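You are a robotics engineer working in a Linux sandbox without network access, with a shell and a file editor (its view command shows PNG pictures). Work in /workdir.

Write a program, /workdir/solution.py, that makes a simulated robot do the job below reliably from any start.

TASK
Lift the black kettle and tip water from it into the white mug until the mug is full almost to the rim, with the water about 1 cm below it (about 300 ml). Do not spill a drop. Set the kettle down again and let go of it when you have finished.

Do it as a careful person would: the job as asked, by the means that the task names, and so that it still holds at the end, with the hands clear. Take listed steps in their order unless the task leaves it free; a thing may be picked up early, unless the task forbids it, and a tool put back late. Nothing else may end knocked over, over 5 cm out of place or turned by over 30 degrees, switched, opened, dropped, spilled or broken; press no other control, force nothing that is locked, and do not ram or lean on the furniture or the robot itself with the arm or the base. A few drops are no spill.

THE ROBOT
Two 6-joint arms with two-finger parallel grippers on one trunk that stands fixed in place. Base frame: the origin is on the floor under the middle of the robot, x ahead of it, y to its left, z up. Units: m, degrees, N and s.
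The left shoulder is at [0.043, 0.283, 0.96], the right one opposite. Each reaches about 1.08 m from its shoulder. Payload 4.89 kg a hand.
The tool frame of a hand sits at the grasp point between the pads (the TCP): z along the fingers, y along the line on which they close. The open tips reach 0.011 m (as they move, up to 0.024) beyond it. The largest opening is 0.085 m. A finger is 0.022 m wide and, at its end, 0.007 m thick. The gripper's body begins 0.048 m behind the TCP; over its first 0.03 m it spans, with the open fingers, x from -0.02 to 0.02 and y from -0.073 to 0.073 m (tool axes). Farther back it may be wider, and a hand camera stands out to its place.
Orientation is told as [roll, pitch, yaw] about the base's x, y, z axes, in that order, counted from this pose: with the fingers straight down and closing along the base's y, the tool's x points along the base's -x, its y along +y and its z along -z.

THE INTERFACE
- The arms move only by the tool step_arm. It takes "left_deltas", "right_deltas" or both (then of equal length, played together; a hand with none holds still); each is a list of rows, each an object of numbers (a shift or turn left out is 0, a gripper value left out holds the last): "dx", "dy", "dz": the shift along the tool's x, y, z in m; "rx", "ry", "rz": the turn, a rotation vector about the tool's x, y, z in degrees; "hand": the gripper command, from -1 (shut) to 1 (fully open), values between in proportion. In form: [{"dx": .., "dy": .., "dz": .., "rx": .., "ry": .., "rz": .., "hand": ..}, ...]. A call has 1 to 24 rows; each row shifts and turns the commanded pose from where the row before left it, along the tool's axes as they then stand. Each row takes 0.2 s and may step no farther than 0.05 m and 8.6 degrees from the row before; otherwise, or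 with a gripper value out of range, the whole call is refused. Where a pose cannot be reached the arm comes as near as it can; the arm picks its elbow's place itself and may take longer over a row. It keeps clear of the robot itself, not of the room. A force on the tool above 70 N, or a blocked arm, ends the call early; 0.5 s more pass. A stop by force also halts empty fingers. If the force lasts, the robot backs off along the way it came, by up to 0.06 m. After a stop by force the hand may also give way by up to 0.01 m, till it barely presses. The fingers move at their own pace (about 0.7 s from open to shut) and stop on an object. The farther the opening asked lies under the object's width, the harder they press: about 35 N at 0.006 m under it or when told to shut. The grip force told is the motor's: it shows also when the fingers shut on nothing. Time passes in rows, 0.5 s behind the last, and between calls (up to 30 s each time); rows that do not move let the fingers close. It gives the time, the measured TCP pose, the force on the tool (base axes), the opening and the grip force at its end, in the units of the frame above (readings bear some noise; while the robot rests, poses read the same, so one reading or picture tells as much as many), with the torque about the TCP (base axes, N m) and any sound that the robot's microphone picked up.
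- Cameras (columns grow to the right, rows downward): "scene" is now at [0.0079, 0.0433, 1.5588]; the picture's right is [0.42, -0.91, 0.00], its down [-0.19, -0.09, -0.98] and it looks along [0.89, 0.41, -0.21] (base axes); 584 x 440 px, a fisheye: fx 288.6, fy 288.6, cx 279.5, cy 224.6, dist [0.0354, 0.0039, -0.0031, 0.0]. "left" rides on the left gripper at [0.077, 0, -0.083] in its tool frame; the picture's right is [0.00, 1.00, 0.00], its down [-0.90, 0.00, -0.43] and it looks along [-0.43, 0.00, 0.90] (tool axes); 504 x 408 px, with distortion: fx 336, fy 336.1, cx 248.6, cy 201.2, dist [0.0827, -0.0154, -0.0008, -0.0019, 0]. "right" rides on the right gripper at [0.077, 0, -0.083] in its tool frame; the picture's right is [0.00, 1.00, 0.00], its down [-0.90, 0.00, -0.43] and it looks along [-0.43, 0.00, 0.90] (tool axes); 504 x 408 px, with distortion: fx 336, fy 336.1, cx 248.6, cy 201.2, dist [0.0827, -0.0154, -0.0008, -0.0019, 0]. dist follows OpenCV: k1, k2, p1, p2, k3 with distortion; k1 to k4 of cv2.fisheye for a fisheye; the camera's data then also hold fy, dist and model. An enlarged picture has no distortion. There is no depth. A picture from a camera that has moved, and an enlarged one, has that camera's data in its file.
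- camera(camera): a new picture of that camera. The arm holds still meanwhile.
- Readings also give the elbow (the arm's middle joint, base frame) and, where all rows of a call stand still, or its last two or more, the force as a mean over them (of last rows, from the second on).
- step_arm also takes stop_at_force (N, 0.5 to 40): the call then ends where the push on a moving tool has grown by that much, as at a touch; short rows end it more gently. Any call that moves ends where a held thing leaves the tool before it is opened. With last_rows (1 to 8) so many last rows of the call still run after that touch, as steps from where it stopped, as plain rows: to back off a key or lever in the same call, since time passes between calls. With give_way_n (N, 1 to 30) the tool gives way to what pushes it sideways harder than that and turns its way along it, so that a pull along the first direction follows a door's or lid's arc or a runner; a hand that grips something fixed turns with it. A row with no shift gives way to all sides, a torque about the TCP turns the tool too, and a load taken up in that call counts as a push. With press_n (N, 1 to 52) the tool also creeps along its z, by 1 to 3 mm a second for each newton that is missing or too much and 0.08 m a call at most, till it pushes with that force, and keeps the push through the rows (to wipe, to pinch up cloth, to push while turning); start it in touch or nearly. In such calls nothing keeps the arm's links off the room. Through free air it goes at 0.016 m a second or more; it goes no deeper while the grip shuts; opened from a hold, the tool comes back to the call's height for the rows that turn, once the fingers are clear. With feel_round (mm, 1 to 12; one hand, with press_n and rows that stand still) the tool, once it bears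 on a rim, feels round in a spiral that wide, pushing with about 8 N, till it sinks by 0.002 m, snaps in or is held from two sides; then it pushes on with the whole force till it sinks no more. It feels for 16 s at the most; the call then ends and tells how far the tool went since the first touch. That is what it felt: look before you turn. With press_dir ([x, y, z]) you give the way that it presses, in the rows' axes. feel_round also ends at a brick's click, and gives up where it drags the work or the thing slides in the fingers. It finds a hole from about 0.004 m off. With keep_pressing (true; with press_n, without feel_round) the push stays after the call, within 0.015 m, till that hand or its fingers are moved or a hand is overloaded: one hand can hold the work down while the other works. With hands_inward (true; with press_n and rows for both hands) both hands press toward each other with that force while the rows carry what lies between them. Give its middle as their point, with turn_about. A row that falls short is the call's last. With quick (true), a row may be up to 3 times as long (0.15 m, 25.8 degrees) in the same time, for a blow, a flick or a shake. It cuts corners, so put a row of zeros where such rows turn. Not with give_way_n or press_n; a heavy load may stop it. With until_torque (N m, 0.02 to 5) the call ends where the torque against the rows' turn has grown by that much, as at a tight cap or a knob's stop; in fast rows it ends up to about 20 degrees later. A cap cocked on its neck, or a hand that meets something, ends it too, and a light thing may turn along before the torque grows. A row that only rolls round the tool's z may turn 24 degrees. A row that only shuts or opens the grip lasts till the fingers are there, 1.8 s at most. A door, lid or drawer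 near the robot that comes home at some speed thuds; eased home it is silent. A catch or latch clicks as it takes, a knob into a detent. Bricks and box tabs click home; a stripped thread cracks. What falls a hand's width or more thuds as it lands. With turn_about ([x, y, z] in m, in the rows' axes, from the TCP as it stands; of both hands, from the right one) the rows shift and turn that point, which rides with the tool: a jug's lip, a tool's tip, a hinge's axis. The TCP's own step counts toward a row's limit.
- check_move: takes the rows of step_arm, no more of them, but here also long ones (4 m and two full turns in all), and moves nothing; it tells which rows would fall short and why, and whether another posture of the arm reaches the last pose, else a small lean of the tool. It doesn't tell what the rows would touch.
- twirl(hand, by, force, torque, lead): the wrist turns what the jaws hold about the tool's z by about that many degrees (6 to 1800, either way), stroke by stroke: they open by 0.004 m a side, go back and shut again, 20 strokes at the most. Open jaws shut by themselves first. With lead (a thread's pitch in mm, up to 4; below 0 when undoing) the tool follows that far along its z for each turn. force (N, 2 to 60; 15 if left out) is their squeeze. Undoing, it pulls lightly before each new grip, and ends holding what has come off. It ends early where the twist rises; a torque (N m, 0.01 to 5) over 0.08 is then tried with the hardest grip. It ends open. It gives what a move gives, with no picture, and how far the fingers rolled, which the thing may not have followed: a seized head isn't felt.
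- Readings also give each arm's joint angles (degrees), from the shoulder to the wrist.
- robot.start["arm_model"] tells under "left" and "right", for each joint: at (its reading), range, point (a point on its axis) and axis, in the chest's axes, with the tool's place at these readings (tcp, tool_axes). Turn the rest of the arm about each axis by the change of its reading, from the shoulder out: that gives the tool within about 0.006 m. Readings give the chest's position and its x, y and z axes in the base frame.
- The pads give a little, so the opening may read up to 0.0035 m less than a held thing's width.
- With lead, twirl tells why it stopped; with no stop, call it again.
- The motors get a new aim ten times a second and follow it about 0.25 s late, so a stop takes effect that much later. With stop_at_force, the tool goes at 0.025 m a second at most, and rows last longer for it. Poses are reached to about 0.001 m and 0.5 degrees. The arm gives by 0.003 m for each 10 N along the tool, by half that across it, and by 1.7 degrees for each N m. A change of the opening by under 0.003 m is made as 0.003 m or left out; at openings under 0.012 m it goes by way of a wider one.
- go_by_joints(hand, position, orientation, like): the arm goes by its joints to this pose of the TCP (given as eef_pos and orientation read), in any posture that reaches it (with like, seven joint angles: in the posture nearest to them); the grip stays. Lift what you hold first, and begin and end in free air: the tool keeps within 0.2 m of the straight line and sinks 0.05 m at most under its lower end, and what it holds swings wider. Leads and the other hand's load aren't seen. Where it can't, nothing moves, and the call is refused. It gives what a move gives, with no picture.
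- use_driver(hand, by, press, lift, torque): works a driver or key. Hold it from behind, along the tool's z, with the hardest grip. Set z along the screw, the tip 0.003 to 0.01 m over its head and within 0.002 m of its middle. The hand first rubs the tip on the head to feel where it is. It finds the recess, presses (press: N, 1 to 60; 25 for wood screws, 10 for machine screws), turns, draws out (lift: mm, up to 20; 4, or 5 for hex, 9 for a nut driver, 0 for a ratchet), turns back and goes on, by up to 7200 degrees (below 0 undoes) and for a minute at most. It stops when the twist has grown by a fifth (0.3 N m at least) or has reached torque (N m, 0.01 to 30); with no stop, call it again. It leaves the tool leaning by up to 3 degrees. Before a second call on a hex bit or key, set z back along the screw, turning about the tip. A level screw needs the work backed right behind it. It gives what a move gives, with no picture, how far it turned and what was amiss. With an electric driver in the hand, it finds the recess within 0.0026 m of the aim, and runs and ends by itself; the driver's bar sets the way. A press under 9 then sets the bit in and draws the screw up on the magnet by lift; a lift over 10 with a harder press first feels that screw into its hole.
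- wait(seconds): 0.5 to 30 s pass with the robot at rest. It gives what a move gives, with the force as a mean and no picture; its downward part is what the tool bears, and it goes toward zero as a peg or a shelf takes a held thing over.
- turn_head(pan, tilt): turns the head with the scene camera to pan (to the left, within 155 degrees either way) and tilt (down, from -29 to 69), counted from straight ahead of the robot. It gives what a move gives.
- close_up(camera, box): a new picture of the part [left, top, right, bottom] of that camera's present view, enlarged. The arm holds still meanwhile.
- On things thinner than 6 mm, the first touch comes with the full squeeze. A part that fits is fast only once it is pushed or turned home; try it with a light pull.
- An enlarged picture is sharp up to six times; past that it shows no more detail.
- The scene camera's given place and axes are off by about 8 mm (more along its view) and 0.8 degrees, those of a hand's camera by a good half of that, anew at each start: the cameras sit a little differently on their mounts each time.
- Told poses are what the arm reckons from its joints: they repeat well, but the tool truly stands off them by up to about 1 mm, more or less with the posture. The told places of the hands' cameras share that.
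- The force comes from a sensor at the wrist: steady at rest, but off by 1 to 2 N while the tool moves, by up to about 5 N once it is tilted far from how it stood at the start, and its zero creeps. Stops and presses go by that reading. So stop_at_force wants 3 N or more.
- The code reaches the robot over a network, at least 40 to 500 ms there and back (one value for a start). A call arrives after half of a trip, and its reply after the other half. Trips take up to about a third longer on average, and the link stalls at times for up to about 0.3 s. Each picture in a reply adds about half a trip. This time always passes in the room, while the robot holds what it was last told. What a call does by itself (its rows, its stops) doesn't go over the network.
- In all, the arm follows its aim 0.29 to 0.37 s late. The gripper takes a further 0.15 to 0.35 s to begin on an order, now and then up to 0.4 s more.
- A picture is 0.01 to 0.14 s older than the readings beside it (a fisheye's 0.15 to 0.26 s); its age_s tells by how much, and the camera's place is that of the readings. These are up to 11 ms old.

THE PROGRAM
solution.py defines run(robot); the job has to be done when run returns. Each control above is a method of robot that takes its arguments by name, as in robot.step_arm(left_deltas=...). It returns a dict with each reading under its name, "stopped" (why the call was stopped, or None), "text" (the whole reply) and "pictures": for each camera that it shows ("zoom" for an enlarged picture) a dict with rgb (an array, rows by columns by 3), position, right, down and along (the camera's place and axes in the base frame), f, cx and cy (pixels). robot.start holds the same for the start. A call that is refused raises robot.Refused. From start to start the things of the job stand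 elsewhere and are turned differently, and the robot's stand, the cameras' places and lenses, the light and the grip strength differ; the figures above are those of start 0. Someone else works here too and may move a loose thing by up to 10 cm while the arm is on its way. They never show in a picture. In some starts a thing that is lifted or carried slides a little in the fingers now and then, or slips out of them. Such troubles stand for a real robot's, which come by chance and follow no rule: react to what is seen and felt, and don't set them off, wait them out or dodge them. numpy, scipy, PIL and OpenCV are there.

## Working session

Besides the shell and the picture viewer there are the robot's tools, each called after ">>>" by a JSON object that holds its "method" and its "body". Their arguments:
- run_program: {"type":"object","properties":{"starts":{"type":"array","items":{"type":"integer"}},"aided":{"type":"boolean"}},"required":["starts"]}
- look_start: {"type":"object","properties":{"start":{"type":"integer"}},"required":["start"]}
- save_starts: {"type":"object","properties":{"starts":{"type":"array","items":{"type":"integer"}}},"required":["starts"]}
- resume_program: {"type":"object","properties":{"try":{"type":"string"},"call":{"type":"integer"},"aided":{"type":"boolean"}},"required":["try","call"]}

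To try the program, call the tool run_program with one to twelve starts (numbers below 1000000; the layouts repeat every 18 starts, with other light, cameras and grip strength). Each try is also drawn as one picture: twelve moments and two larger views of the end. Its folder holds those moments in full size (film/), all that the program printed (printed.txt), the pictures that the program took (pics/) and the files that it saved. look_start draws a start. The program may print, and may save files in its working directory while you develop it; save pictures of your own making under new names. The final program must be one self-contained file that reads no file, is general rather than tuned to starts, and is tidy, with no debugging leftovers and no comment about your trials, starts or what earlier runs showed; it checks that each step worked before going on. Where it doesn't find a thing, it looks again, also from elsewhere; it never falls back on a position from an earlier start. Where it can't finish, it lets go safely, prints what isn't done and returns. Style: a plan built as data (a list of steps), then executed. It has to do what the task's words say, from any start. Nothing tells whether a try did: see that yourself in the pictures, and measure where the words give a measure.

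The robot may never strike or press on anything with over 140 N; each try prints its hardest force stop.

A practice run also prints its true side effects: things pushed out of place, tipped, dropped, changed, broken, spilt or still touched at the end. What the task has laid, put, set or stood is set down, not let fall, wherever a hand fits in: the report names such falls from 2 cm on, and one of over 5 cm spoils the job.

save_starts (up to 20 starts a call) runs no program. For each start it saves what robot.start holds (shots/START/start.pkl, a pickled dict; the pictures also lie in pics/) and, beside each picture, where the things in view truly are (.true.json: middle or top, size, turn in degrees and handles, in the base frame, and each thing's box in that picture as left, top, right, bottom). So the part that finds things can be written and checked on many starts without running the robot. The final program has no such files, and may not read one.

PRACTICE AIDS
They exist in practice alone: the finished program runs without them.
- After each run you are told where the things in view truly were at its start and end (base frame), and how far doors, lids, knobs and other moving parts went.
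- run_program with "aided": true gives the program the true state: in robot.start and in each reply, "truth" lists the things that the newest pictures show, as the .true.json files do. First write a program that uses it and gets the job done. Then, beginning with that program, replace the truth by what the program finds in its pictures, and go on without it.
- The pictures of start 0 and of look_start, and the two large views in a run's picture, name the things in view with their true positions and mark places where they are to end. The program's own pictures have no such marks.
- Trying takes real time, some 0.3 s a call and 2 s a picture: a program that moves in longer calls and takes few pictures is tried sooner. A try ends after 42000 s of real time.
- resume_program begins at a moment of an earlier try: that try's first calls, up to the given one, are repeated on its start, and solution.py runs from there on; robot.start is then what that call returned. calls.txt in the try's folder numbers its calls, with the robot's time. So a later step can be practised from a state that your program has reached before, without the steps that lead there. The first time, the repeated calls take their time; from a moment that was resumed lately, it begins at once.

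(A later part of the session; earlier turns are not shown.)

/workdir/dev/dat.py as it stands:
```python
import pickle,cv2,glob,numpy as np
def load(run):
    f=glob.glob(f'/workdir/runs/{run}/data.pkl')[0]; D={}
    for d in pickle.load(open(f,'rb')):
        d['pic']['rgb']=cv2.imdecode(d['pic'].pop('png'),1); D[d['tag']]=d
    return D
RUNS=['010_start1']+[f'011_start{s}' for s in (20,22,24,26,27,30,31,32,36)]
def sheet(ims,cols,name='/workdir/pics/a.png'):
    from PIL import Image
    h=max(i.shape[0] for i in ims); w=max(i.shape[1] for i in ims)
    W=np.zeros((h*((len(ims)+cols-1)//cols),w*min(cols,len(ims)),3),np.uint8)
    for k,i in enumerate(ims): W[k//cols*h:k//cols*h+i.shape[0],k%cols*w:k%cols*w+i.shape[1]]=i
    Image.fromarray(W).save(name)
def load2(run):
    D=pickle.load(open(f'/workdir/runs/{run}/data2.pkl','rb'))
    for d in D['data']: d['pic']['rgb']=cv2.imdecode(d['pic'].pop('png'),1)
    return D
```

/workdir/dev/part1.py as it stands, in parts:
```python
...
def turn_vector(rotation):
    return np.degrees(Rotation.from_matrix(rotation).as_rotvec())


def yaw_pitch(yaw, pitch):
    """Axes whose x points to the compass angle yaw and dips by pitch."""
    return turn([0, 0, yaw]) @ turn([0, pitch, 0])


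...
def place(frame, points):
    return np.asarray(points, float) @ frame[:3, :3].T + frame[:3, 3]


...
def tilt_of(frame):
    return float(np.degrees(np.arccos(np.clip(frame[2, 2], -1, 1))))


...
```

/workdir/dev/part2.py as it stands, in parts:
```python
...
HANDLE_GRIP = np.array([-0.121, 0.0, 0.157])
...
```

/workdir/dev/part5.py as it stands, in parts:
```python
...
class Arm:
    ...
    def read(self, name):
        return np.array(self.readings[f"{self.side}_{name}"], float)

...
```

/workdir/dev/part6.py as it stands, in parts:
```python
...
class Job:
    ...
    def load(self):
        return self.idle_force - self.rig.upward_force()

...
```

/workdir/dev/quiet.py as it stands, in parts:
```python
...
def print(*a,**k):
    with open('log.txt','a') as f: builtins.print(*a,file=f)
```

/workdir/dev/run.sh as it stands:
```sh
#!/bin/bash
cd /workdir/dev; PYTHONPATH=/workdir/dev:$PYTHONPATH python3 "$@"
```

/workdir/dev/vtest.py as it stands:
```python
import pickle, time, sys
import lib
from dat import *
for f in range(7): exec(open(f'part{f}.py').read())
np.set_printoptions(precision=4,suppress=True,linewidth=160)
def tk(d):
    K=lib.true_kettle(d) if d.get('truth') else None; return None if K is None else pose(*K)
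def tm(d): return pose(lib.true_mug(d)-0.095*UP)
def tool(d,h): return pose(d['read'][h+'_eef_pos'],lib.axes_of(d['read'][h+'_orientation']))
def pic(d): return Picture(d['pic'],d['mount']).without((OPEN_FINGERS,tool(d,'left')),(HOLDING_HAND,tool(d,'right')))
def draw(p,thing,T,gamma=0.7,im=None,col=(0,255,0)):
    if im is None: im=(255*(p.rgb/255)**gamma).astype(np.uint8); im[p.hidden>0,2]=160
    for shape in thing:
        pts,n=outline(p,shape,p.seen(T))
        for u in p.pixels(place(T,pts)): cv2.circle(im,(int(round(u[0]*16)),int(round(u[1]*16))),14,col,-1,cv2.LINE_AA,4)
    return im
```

```bash
cd /workdir/dev
grep -vE "support|TEXT|inspect" ../runs/023_start220/log.txt | cut -c1-235
```

```text
STEP survey 0.0
   mug [0.6493 0.0813] kettle foot [0.9699 0.0654 0.896 ] y90.5 t0.0 r0.0 lip [0.9692 0.1434 1.092 ] mount [0. 0. 0. 0. 0. 0.]
STEP measure 5.5
   mug [0.6606 0.0774] kettle foot [0.9808 0.0579 0.896 ] y90.2 t0.0 r0.0 lip [0.9806 0.1359 1.092 ] mount [ 0.0003 -0.0024  0.0058  0.5697 -0.236   0.0914]
FAULT kettle
STEP take 18.1
   TROUBLE the kettle is not where it was
STEP survey 28.8
   load -0.12
   mug [0.6492 0.0813] kettle foot [0.97   0.0654 0.896 ] y90.5 t0.0 r0.0 lip [0.9694 0.1434 1.092 ] mount [ 0.0003 -0.0024  0.0058  0.5697 -0.236   0.0914]
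STEP measure 46.8
   mug [0.661  0.0772] kettle foot [0.9811 0.0577 0.896 ] y90.2 t0.0 r0.0 lip [0.9808 0.1357 1.092 ] mount [ 0.0002 -0.0018  0.0062  0.6156 -0.2277  0.0961]
STEP take 59.4
STEP lift 80.0
   load 14.24
   watch foot [0.9743 0.0363 0.9257] y100.4 t6.3 r2.6 lip [0.9652 0.1353 1.1118] | true foot [0.9732 0.0372 0.926 ] y100.1 t6.2 r2.6 lip [0.9647 0.1361 1.1122] w 0.0311 21.4 dip 29.8 [ 44.3 101.3]
   watch foot [0.9711 0.0532 1.0134] y95.4 t1.0 r2.1 lip [0.9706 0.1348 1.2079] | true foot [0.9703 0.0534 1.0132] y95.4 t1.2 r2.1 lip [0.9698 0.1357 1.2075] w 0.0318 21.8 dip 27.9 [ 39.9 105. ]
   guess 70.69
FAULT slipped
STEP survey 91.3
   follow right stopped in row 20 (right hand): the force on the tool changed by as much as was asked; the commanded pose now  goal [ 0.9811 -0.0605  1.0359] at [ 0.9798 -0.0611  1.0455] [ 17.4  57.9  50.5 171.4 106.   18. ]
   felt True F [  1.5   1.7 -10.7] -0.92 joints [ 17.4  57.9  50.5 171.4 106.   18. ]
   load -0.59
   mug [0.6493 0.0813] kettle foot [0.9729 0.0654 0.896 ] y94.4 t0.0 r0.0 lip [0.967  0.1432 1.092 ] mount [ 0.0002 -0.0018  0.0062  0.6156 -0.2277  0.0961]
STEP measure 121.2
   mug [0.6611 0.0794] kettle foot [0.9792 0.0597 0.896 ] y94.2 t0.0 r0.0 lip [0.9735 0.1375 1.092 ] mount [ 0.0032 -0.0033  0.0038  0.517  -0.4018 -0.0028]
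STEP take 133.5
STEP lift 154.1
   load 14.27
   watch foot [0.9733 0.0398 0.9296] y105.5 t5.8 r2.3 lip [0.9549 0.1359 1.1165] | true foot [0.9742 0.0385 0.9288] y105.5 t5.5 r2.5 lip [0.9566 0.1336 1.1163] w 0.0311 22.1 dip 29.5 [43.7 96.7]
   watch foot [0.9717 0.0547 1.013 ] y98.7 t1.3 r1.9 lip [0.9657 0.137  1.2071] | true foot [0.9729 0.0523 1.0122] y98.7 t1.3 r1.9 lip [0.9669 0.1348 1.2063] w 0.0318 22.2 dip 27.9 [ 39.2 102.6]
   guess 70.69
STEP choose 166.2
   others [[0.744, -0.119], [1.059, -0.637], [1.003, -0.581], [0.681, -0.196]] true [('mug', [0.671, 0.091]), ('mug', [0.76, -0.107])]
   yaw 160 180 mug [0.6597 0.0812]
FAULT mug
STEP bring 171.7
   watch foot [0.7885 0.0725 1.0817] y162.0 t44.5 r0.3 lip [0.6053 0.1328 1.1669] | true foot [0.791  0.073  1.0808] y161.8 t44.1 r-0.2 lip [0.6079 0.1325 1.1671] w 0.0248 21.9 dip 9.9 [75.6 63.8]
   TROUBLE the mug is not where it was
STEP choose 187.8
   watch foot [0.9706 0.0539 1.0153] y101.7 t1.7 r0.6 lip [0.9558 0.1362 1.209 ] | true foot [0.9719 0.0521 1.0151] y101.8 t1.6 r0.6 lip [0.957  0.1341 1.2089] w 0.0307 21.3 dip 26.1 [ 40.1 104. ]
   others [[0.751, -0.126], [1.066, -0.651], [1.01, -0.588], [0.681, -0.196], [0.695, -0.07]] true [('mug', [0.671, 0.091]), ('mug', [0.76, -0.107])]
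   yaw 170 200 mug [0.6594 0.0821]
STEP bring 211.2
   watch foot [0.8351 0.0487 1.0802] y173.6 t43.2 r-0.7 lip [0.645  0.0677 1.1697] | true foot [0.8367 0.0482 1.0791] y173.9 t43.0 r-0.8 lip [0.6468 0.0658 1.1692] w 0.0233 21.8 dip 7.2 [66.6 48.4]
   watch mug [0.6573 0.0783 0.8819] [('mug', [0.671, 0.091]), ('mug', [0.76, -0.107])]
STEP aim 227.3
   watch foot [0.8721 0.037  0.9803] y170.5 t54.9 r0.1 lip [0.6698 0.0713 1.0293] | true foot [0.874  0.0368 0.9789] y170.2 t54.7 r-0.5 lip [0.6717 0.0702 1.0284] w 0.0229 21.7 dip 1.6 [75.  53.7]
   watch foot [0.8728 0.0371 0.9801] y170.4 t54.8 r0.1 lip [0.6706 0.0716 1.0291] | true foot [0.8739 0.0365 0.9791] y170.5 t54.7 r-0.2 lip [0.6716 0.0699 1.0287] w 0.0229 21.8 dip 1.7 [75.  53.7]
   watch mug [0.6574 0.0785 0.8822] [('mug', [0.671, 0.091]), ('mug', [0.76, -0.107]), ('mug', [0.72, -0.237])]
   mug [0.6574 0.0785 0.8822] depth None
FAULT mug in pour
STEP pour 235.6
   lip swing [-0.9  0.   0.1] believed [ 0.2 23.7 51.1] true [-1.1 23.6 50.6] cpu 16.11
STEP choose 235.6
   watch foot [0.9854 0.0491 1.0095] y101.8 t4.3 r-4.1 lip [0.9528 0.1367 1.1986] | true foot [0.9873 0.0469 1.0094] y101.8 t4.2 r-4.3 lip [0.9543 0.1341 1.1986] w 0.0311 21.8 dip 25.7 [ 38.7 108.2]
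   others [[1.066, -0.644], [0.744, -0.119], [1.01, -0.588], [1.199, -0.469], [1.164, -0.567], [1.122, -0.455], [0.681, -0.196]] true [('mug', [0.671, 0.091]), ('mug', [0.76, -0.107])]
   yaw 160 190 mug [0.6594 0.0812]
STEP bring 260.6
   watch foot [0.8476 0.0247 1.0834] y158.2 t48.4 r-7.5 lip [0.6551 0.074  1.1542] | true foot [0.8504 0.0244 1.0825] y158.3 t48.0 r-7.8 lip [0.6579 0.0724 1.1543] w 0.0252 21.7 dip 7.8 [76.5 66.3]
   watch mug [0.6572 0.0783 0.8818] [('mug', [0.671, 0.091]), ('mug', [0.76, -0.107]), ('mug', [0.72, -0.237])]
STEP aim 275.6
   watch foot [0.8626 0.0145 0.9797] y154.7 t51.7 r-6.8 lip [0.6708 0.0793 1.039 ] | true foot [0.8616 0.0151 0.9799] y155.5 t51.9 r-7.5 lip [0.668  0.0752 1.0384] w 0.0237 21.9 dip 8.0 [84.3 73.2]
   watch foot [0.8634 0.0147 0.9793] y154.8 t51.7 r-6.9 lip [0.6716 0.0792 1.0387] | true foot [0.8617 0.0152 0.9802] y155.3 t52.0 r-7.7 lip [0.6681 0.0753 1.0385] w 0.0237 22.3 dip 8.0 [84.3 73.2]
   watch mug [0.6576 0.0789 0.8821] [('mug', [0.671, 0.091]), ('mug', [0.76, -0.107]), ('mug', [0.72, -0.237])]
   mug [0.6576 0.0789 0.8821] depth None
STEP pour 284.9
   lip swing [-1.9  0.   0.2] believed [-13.7  11.7  62.1] true [-8.7 11.2 65.4] cpu 17.57
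STEP take back 284.9
   follow right stopped in row 24 (right hand): the held thing left the tool; the commanded pose is now the measured one goal [ 0.9817 -0.0628  1.1611] at [ 0.9742 -0.0597  1.1807] [ 17.9  52.7  39.2 153.2 107.2  17.3]
   TROUBLE the kettle is not in the hand
STEP let go 300.1
   load -0.70
STEP withdraw 310.9
END 314.7
```

View /workdir/runs/023_start220/film.png

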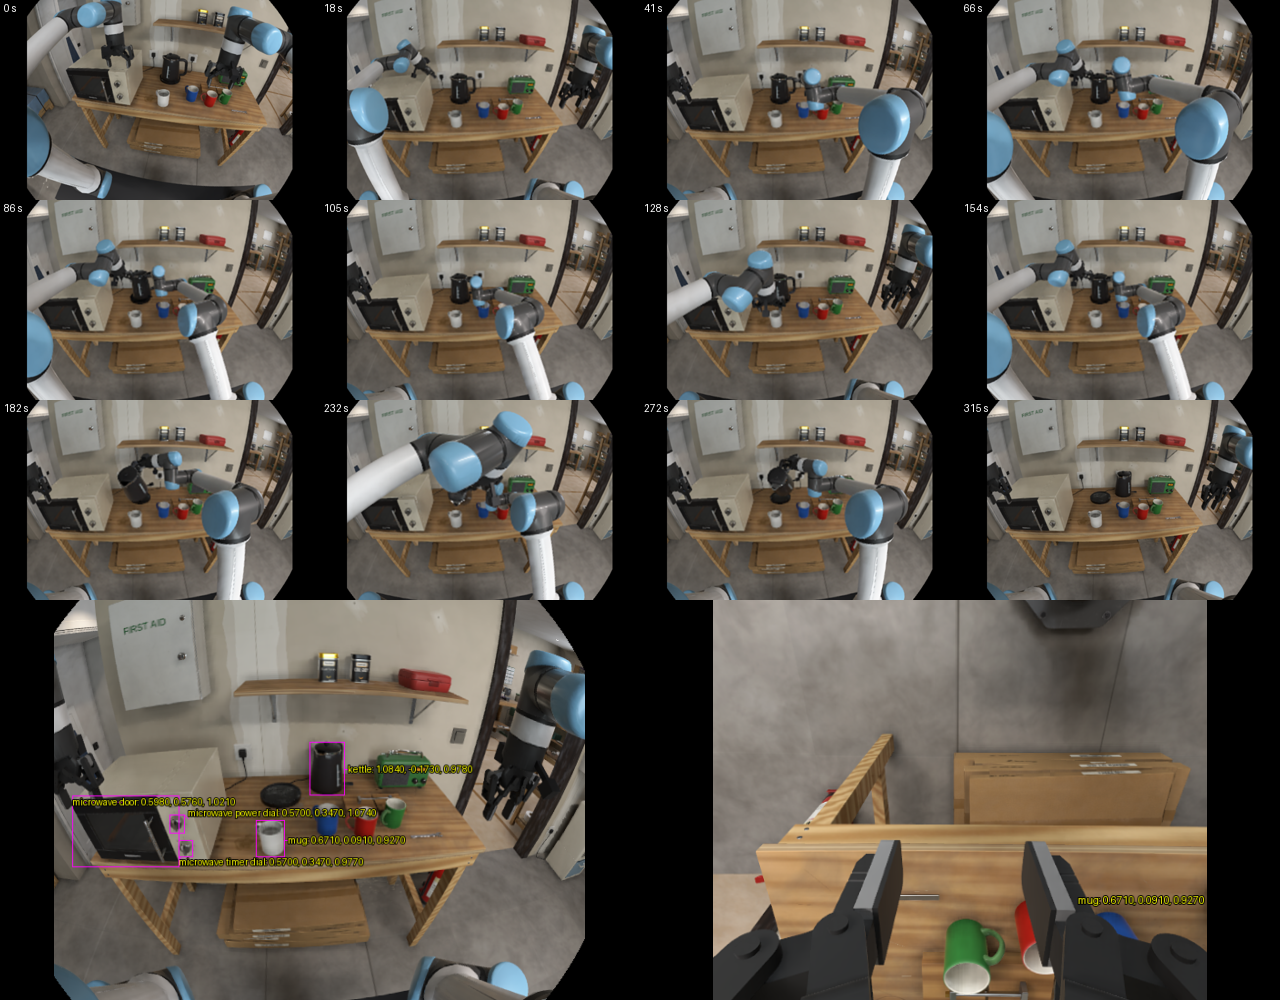

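```bash
cd /workdir/dev; cat > z15.py <<'E'
exec(open('vtest.py').read())
for r in sys.argv[1:]:
    D=pickle.load(open(f'/workdir/runs/{r}/data2.pkl','rb'))['data']; print('==',r)
    last=None; out=[]
    for i,d in enumerate(D):
        if d['held'] is None: continue
        try: K=tk(d)
        except Exception: K=None
        if K is None: continue
        if i+1<len(D) and D[i+1]['step']==d['step'] and d['step'] not in('set down',): continue
        if d['step']=='set down' and last=='set down' and i+1<len(D) and D[i+1]['step']=='set down': continue
        last=d['step']
        H=np.linalg.inv(tool(d,'right'))@K
        if not out: H0=d['held']
        ax=yaw_pitch(-90,30)[:,[2,1,0]]*[-1,1,1]
        rot=turn_vector(H[:3,:3]@ax)
        out.append(1); print('  %-10s grip pt'%d['step'],(1000*place(H,HANDLE_GRIP)).round(1),'rot',rot.round(1),'w %.4f'%d['read']['right_gripper_width'],'F %.0f'%d['read']['right_grip_force'],'tilt %.0f'%tilt_of(K))
E
./run.sh z15.py 023_start220 023_start217 022_start220 022_start226 022_start217 022_start200 022_start228
```

```text
== 023_start220
  lift       grip pt [-9.4 -0.3  2.3] rot [ -3.8   4.4 -11. ] w 0.0318 F 22 tilt 2
  lift       grip pt [-9.5 -0.3  6.3] rot [ -4.8   4.3 -11.5] w 0.0318 F 22 tilt 2
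  choose     grip pt [-9.7 -0.2  6.2] rot [ -4.8   4.3 -11.6] w 0.0318 F 22 tilt 2
  bring      grip pt [-9.3 -1.2  7.5] rot [-11.3   3.9  -2.7] w 0.0248 F 22 tilt 44
  choose     grip pt [-12.9   2.4   6.6] rot [ -8.2   5.1 -15.4] w 0.0307 F 22 tilt 2
  bring      grip pt [-11.9   0.1   8.3] rot [-16.1   2.9  -5.4] w 0.0233 F 22 tilt 43
  aim        grip pt [-11.8  -0.3   8.3] rot [-16.    2.8  -4.9] w 0.0229 F 22 tilt 55
  pour       grip pt [-11.6  -0.3   8.1] rot [-15.9   2.9  -4.9] w 0.0229 F 21 tilt 55
  choose     grip pt [-15.    3.9   7. ] rot [-11.2   0.8 -20.4] w 0.0311 F 22 tilt 6
  bring      grip pt [-14.4   1.4   8.1] rot [-14.2  -4.7 -12.6] w 0.0252 F 22 tilt 49
  aim        grip pt [-13.5   0.2   7.9] rot [-13.3  -7.8  -7.8] w 0.0237 F 22 tilt 52
  pour       grip pt [-13.2   0.2   7.9] rot [-13.1  -8.5  -5.9] w 0.0233 F 22 tilt 54
== 023_start217
  lift       grip pt [-8.4 -1.6  6.6] rot [-2.   7.5 -7.7] w 0.0312 F 24 tilt 3
  lift       grip pt [-6.8 -2.8  4.1] rot [ 3.3  9.8 -4.8] w 0.0315 F 24 tilt 5
  choose     grip pt [-7.3 -2.   4.3] rot [ 3.2  9.8 -5.2] w 0.0315 F 24 tilt 5
  bring      grip pt [-8.9 -1.7  4.3] rot [ 1.7 11.9  3.7] w 0.0243 F 24 tilt 47
  choose     grip pt [-13.2   2.2   3. ] rot [ 9.9  9.9 -7.5] w 0.0308 F 24 tilt 6
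== 022_start220
  lift       grip pt [-9.7 -0.1  5.2] rot [ -4.1   4.3 -11.1] w 0.0318 F 22 tilt 3
  choose     grip pt [-9.8 -0.3  4.9] rot [ -4.    4.  -11.1] w 0.0318 F 22 tilt 3
  bring      grip pt [-9.6 -1.1  6.9] rot [-10.2   3.9  -1.9] w 0.0244 F 22 tilt 44
  aim        grip pt [-9.7 -0.4  6.9] rot [-11.1   5.9   0.2] w 0.0241 F 22 tilt 53
  pour       grip pt [-10.2  -0.2   7.6] rot [-6.7 10.9  2.8] w 0.0237 F 22 tilt 69
  take back  grip pt [-12.5   1.4   6.7] rot [ 0.   7.9 -6.5] w 0.0281 F 22 tilt 5
  set down   grip pt [-12.3   1.4   5.9] rot [ 0.2  7.7 -6.4] w 0.0281 F 22 tilt 5
  set down   grip pt [-12.6   1.5   6.3] rot [ 0.5  7.3 -6.5] w 0.0281 F 22 tilt 3
== 022_start226
  lift       grip pt [-9.8  0.2  4.3] rot [ -3.7   5.1 -13.6] w 0.0332 F 22 tilt 3
  choose     grip pt [-9.5  0.5  4.5] rot [ -3.6   5.2 -13.9] w 0.0332 F 22 tilt 4
  bring      grip pt [-11.4   0.4   5.3] rot [-9.7  5.7 -1.8] w 0.0232 F 22 tilt 42
  aim        grip pt [-11.4   0.5   5.4] rot [-9.9  5.5 -1.2] w 0.0227 F 22 tilt 54
  pour       grip pt [-12.2   0.6   6.1] rot [-6.7  9.9  1.6] w 0.0232 F 21 tilt 68
  take back  grip pt [-12.9   2.3   5.2] rot [ 0.5  8.3 -9.8] w 0.0289 F 23 tilt 4
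  set down   grip pt [-12.9   2.1   5.2] rot [ 0.2  8.2 -9.8] w 0.0289 F 22 tilt 4
  set down   grip pt [-13.    2.    4.7] rot [ 1.2  6.8 -8.6] w 0.0284 F 22 tilt 3
== 022_start217
  lift       grip pt [-8.1 -1.3  6.9] rot [-2.7  7.9 -7.8] w 0.0312 F 24 tilt 3
  choose     grip pt [-7.9 -1.5  6.7] rot [-2.3  7.9 -7.8] w 0.0312 F 24 tilt 3
  bring      grip pt [-9.9 -1.8  6.9] rot [-6.4  9.2  0.4] w 0.0239 F 24 tilt 45
  aim        grip pt [-9.8 -1.2  7.5] rot [-6.9  9.3  1.9] w 0.0236 F 23 tilt 53
  pour       grip pt [-10.2  -1.2   7.2] rot [-6.5 10.2  3.1] w 0.0239 F 24 tilt 68
  take back  grip pt [-12.2   0.    6.7] rot [-1.9  8.5 -3.6] w 0.0260 F 24 tilt 5
  set down   grip pt [-12.4   0.1   6.6] rot [-1.9  8.4 -3.7] w 0.0260 F 24 tilt 5
  set down   grip pt [-12.1  -0.2   5.8] rot [-1.   7.5 -3.2] w 0.0260 F 24 tilt 2
== 022_start200
  lift       grip pt [-10.4   0.8   4.8] rot [ -3.1   4.1 -13. ] w 0.0332 F 22 tilt 3
  choose     grip pt [-10.1   0.9   5. ] rot [ -3.5   4.2 -13.2] w 0.0332 F 22 tilt 3
  bring      grip pt [-11.6  -0.5   6.1] rot [-8.4  4.9 -1.2] w 0.0232 F 22 tilt 42
  aim        grip pt [-12.   -0.7   4.8] rot [-8.3  4.7 -0.6] w 0.0228 F 22 tilt 54
  pour       grip pt [-12.2  -0.5   6.6] rot [-5.6  7.9  2. ] w 0.0232 F 22 tilt 68
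  take back  grip pt [-13.5   2.1   5.9] rot [-0.6  7.5 -9.6] w 0.0284 F 22 tilt 4
  set down   grip pt [-13.7   2.4   5.8] rot [-0.7  7.4 -9.5] w 0.0284 F 22 tilt 4
  set down   grip pt [-14.1   2.5   5.6] rot [-0.4  6.7 -9. ] w 0.0284 F 22 tilt 2
== 022_start228
  lift       grip pt [-7.3 -3.2 11.7] rot [-3.4  5.3  0.5] w 0.0272 F 44 tilt 1
  choose     grip pt [-7.4 -3.4 11.8] rot [-3.6  5.7  0.4] w 0.0272 F 44 tilt 2
  bring      grip pt [-7.6 -2.3 12.2] rot [-7.3  4.9  4.3] w 0.0253 F 44 tilt 50
  aim        grip pt [-7.6 -2.4 12.5] rot [-7.3  5.1  4.2] w 0.0253 F 43 tilt 55
  pour       grip pt [-7.5 -2.3 12.5] rot [-7.4  5.   4.6] w 0.0253 F 44 tilt 68
  take back  grip pt [-10.6  -2.5  12.7] rot [-7.1  6.3 -0.2] w 0.0253 F 44 tilt 1
  set down   grip pt [-9.9 -2.3 13. ] rot [-7.4  6.5 -0. ] w 0.0253 F 44 tilt 2
  set down   grip pt [-10.5  -2.4  12.8] rot [-7.2  6.4 -0.1] w 0.0253 F 44 tilt 1
```

```bash
cd /workdir/dev; grep -vE "support|TEXT|inspect|others" ../runs/023_start217/log.txt | cut -c1-225 | sed -n 12,70p; for f in ../runs/0*/log.txt; do grep -m1 -oP "w 0\.\d+ \K[\d.]+" $f; done | sort -n | tr '\n' ' '
```

```text
   mug [0.775 0.135] kettle foot [1.0289 0.1077 0.896 ] y89.9 t0.0 r0.0 lip [1.0291 0.1857 1.092 ] mount [-0.0006 -0.0039 -0.0053 -0.3369  0.349   0.416 ]
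STEP take 59.6
STEP lift 79.1
   load 13.35
   watch foot [1.0168 0.089  0.9271] y99.0 t5.0 r3.2 lip [1.0128 0.1843 1.1153] | true foot [1.0182 0.0899 0.927 ] y99.1 t4.9 r3.3 lip [1.0146 0.1848 1.1154] w 0.0304 23.8 dip 27.6 [ 14.6 101.8]
   watch foot [0.997  0.1029 1.0117] y95.0 t1.4 r2.5 lip [0.9982 0.1862 1.2055] | true foot [0.999  0.1032 1.0117] y94.7 t1.5 r2.5 lip [1.0006 0.1866 1.2054] w 0.0312 24.0 dip 25.0 [ 18.4 106.7]
   guess 71.59
FAULT slipped
STEP survey 90.4
   follow right stopped in row 18 (right hand): the force on the tool changed by as much as was asked; the commanded pose now  goal [ 1.0298 -0.0105  1.0383] at [ 1.0294 -0.0107  1.0486] [ 19.5  73.2  20.1 157.4 107.   15.6]
   felt True F [  0.4  -2.4 -13.4] -1.3 joints [ 19.5  73.2  20.1 157.4 107.   15.6]
   load -0.51
   mug [0.7751 0.1406] kettle foot [1.0301 0.1138 0.896 ] y94.4 t0.0 r0.0 lip [1.024  0.1916 1.092 ] mount [-0.0006 -0.0039 -0.0053 -0.3369  0.349   0.416 ]
STEP measure 118.9
   mug [0.7752 0.1347] kettle foot [1.0311 0.1088 0.896 ] y93.9 t0.0 r0.0 lip [1.0258 0.1866 1.092 ] mount [-0.0009 -0.0051 -0.0029 -0.4872  0.3491  0.8768]
STEP take 130.2
STEP lift 150.7
   load 14.42
   watch foot [1.0163 0.0863 0.9254] y101.1 t5.7 r4.7 lip [1.0134 0.1845 1.112 ] | true foot [1.0154 0.0871 0.9269] y101.3 t6.0 r5.0 lip [1.0128 0.1864 1.113 ] w 0.0308 23.8 dip 26.8 [14.3 93.6]
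   watch foot [0.9985 0.1019 1.0127] y97.8 t1.5 r4.8 lip [1.0033 0.1865 1.2058] | true foot [0.9986 0.103  1.0139] y98.0 t1.7 r5.1 lip [1.0041 0.1884 1.2067] w 0.0315 23.9 dip 25.2 [13.9 96.2]
   guess 71.59
STEP choose 162.1
   yaw 130 160 mug [0.7743 0.1352]
FAULT mug
STEP bring 166.8
   watch foot [0.8448 0.046  1.0775] y127.0 t46.1 r0.7 lip [0.7293 0.2035 1.1571] | true foot [0.845  0.048  1.0794] y127.3 t46.5 r1.0 lip [0.7291 0.2059 1.1578] w 0.0243 23.7 dip 14.3 [64. 89.]
   TROUBLE the mug is not where it was
STEP choose 179.9
   watch foot [1.0011 0.0989 1.0143] y93.3 t4.2 r6.0 lip [1.0163 0.1921 1.2029] | true foot [1.0014 0.0993 1.0153] y93.4 t4.8 r6.1 lip [1.0166 0.1945 1.2029] w 0.03 23.9 dip 25.2 [17.8 96.7]
   watch foot [1.021  0.1016 0.9545] y96.7 t1.4 r6.0 lip [1.0319 0.1861 1.1475] | true foot [1.0196 0.1029 0.9558] y96.9 t1.6 r6.5 lip [1.0316 0.1886 1.1482] w 0.0304 23.7 dip 25.0 [15.5 89.7]
   watch foot [1.0205 0.1047 0.9162] y96.4 t0.5 r6.4 lip [1.0333 0.1863 1.1103] | true foot [1.0178 0.1063 0.9177] y97.2 t0.6 r7.0 lip [1.0315 0.1886 1.1115] w 0.0304 23.8 dip 25.1 [21.7 89.1]
   follow right stopped in row 10 (right hand): the force on the tool changed by as much as was asked; the commanded pose now  goal [ 1.0435 -0.013   1.0195] at [ 1.043  -0.0141  1.0466] [ 14.6  71.   25.1 161.6  87.2  12.5]
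   felt True F [  1.1  -1.6 -11.6] -0.97 joints [ 14.6  71.   25.1 161.6  87.2  12.5]
   watch foot [1.0226 0.1067 0.9016] y96.4 t-1.1 r5.4 lip [1.0327 0.1824 1.0982] | true foot [1.0205 0.1083 0.9034] y97.1 t-1.0 r5.7 lip [1.0304 0.1847 1.0998] w 0.0308 23.6 dip 24.5 [25.1 87.2]
   TROUBLE the kettle has turned in the fingers
STEP survey 207.8
   load 0.04
   mug [0.7749 0.1406] kettle foot [1.0284 0.1091 0.896 ] y103.0 t0.0 r0.0 lip [1.0108 0.1851 1.092 ] mount [-0.0009 -0.0051 -0.0029 -0.4872  0.3491  0.8768]
STEP measure 227.1
   mug [0.775  0.1349] kettle foot [1.0279 0.1026 0.896 ] y102.5 t0.0 r0.0 lip [1.011  0.1788 1.092 ] mount [-0.0009 -0.0029 -0.0055 -0.2133  0.362   0.3081]
STEP survey 239.1
   mug [0.7751 0.1406] kettle foot [1.0286 0.109  0.896 ] y103.0 t0.0 r0.0 lip [1.011 0.185 1.092] mount [-0.0009 -0.0029 -0.0055 -0.2133  0.362   0.3081]
STEP measure 245.4
   mug [0.7753 0.1348] kettle foot [1.0281 0.1026 0.896 ] y102.5 t0.0 r0.0 lip [1.0112 0.1787 1.092 ] mount [-0.0009 -0.0034 -0.005  -0.2784  0.3676  0.3425]
STEP survey 257.0
   mug [0.7751 0.1406] kettle foot [1.0296 0.109  0.896 ] y102.9 t0.0 r0.0 lip [1.0122 0.185  1.092 ] mount [-0.0009 -0.0034 -0.005  -0.2784  0.3676  0.3425]
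STEP measure 263.2
   mug [0.775  0.1349] kettle foot [1.0278 0.1021 0.896 ] y102.4 t0.0 r0.0 lip [1.011  0.1783 1.092 ] mount [-0.0004 -0.0032 -0.0051 -0.264   0.2706  0.3952]
STEP let go 274.9
STEP withdraw 274.9
END 280.0
19.7 20.0 20.5 21.0 21.2 21.4 21.5 21.6 21.7 21.7 21.7 21.7 21.7 21.8 21.9 21.9 22.4 22.5 22.8 23.1 23.2 23.6 23.7 23.8 23.9 25.9 27.0 27.5 28.3 28.3 29.2 29.2 29.5 29.8 30.6 30.7 30.9 31.0 31.0 31.0 31.3 31.8 31.9 32.4 32.4 32.9 33.8 34.6 34.8 35.6 35.8 38.6 38.9 39.2 39.6 40.0 40.9 41.0 41.5 41.9 42.1 42.3 43.0 43.0 43.1 43.3 43.4 43.6 43.8 44.8 
```

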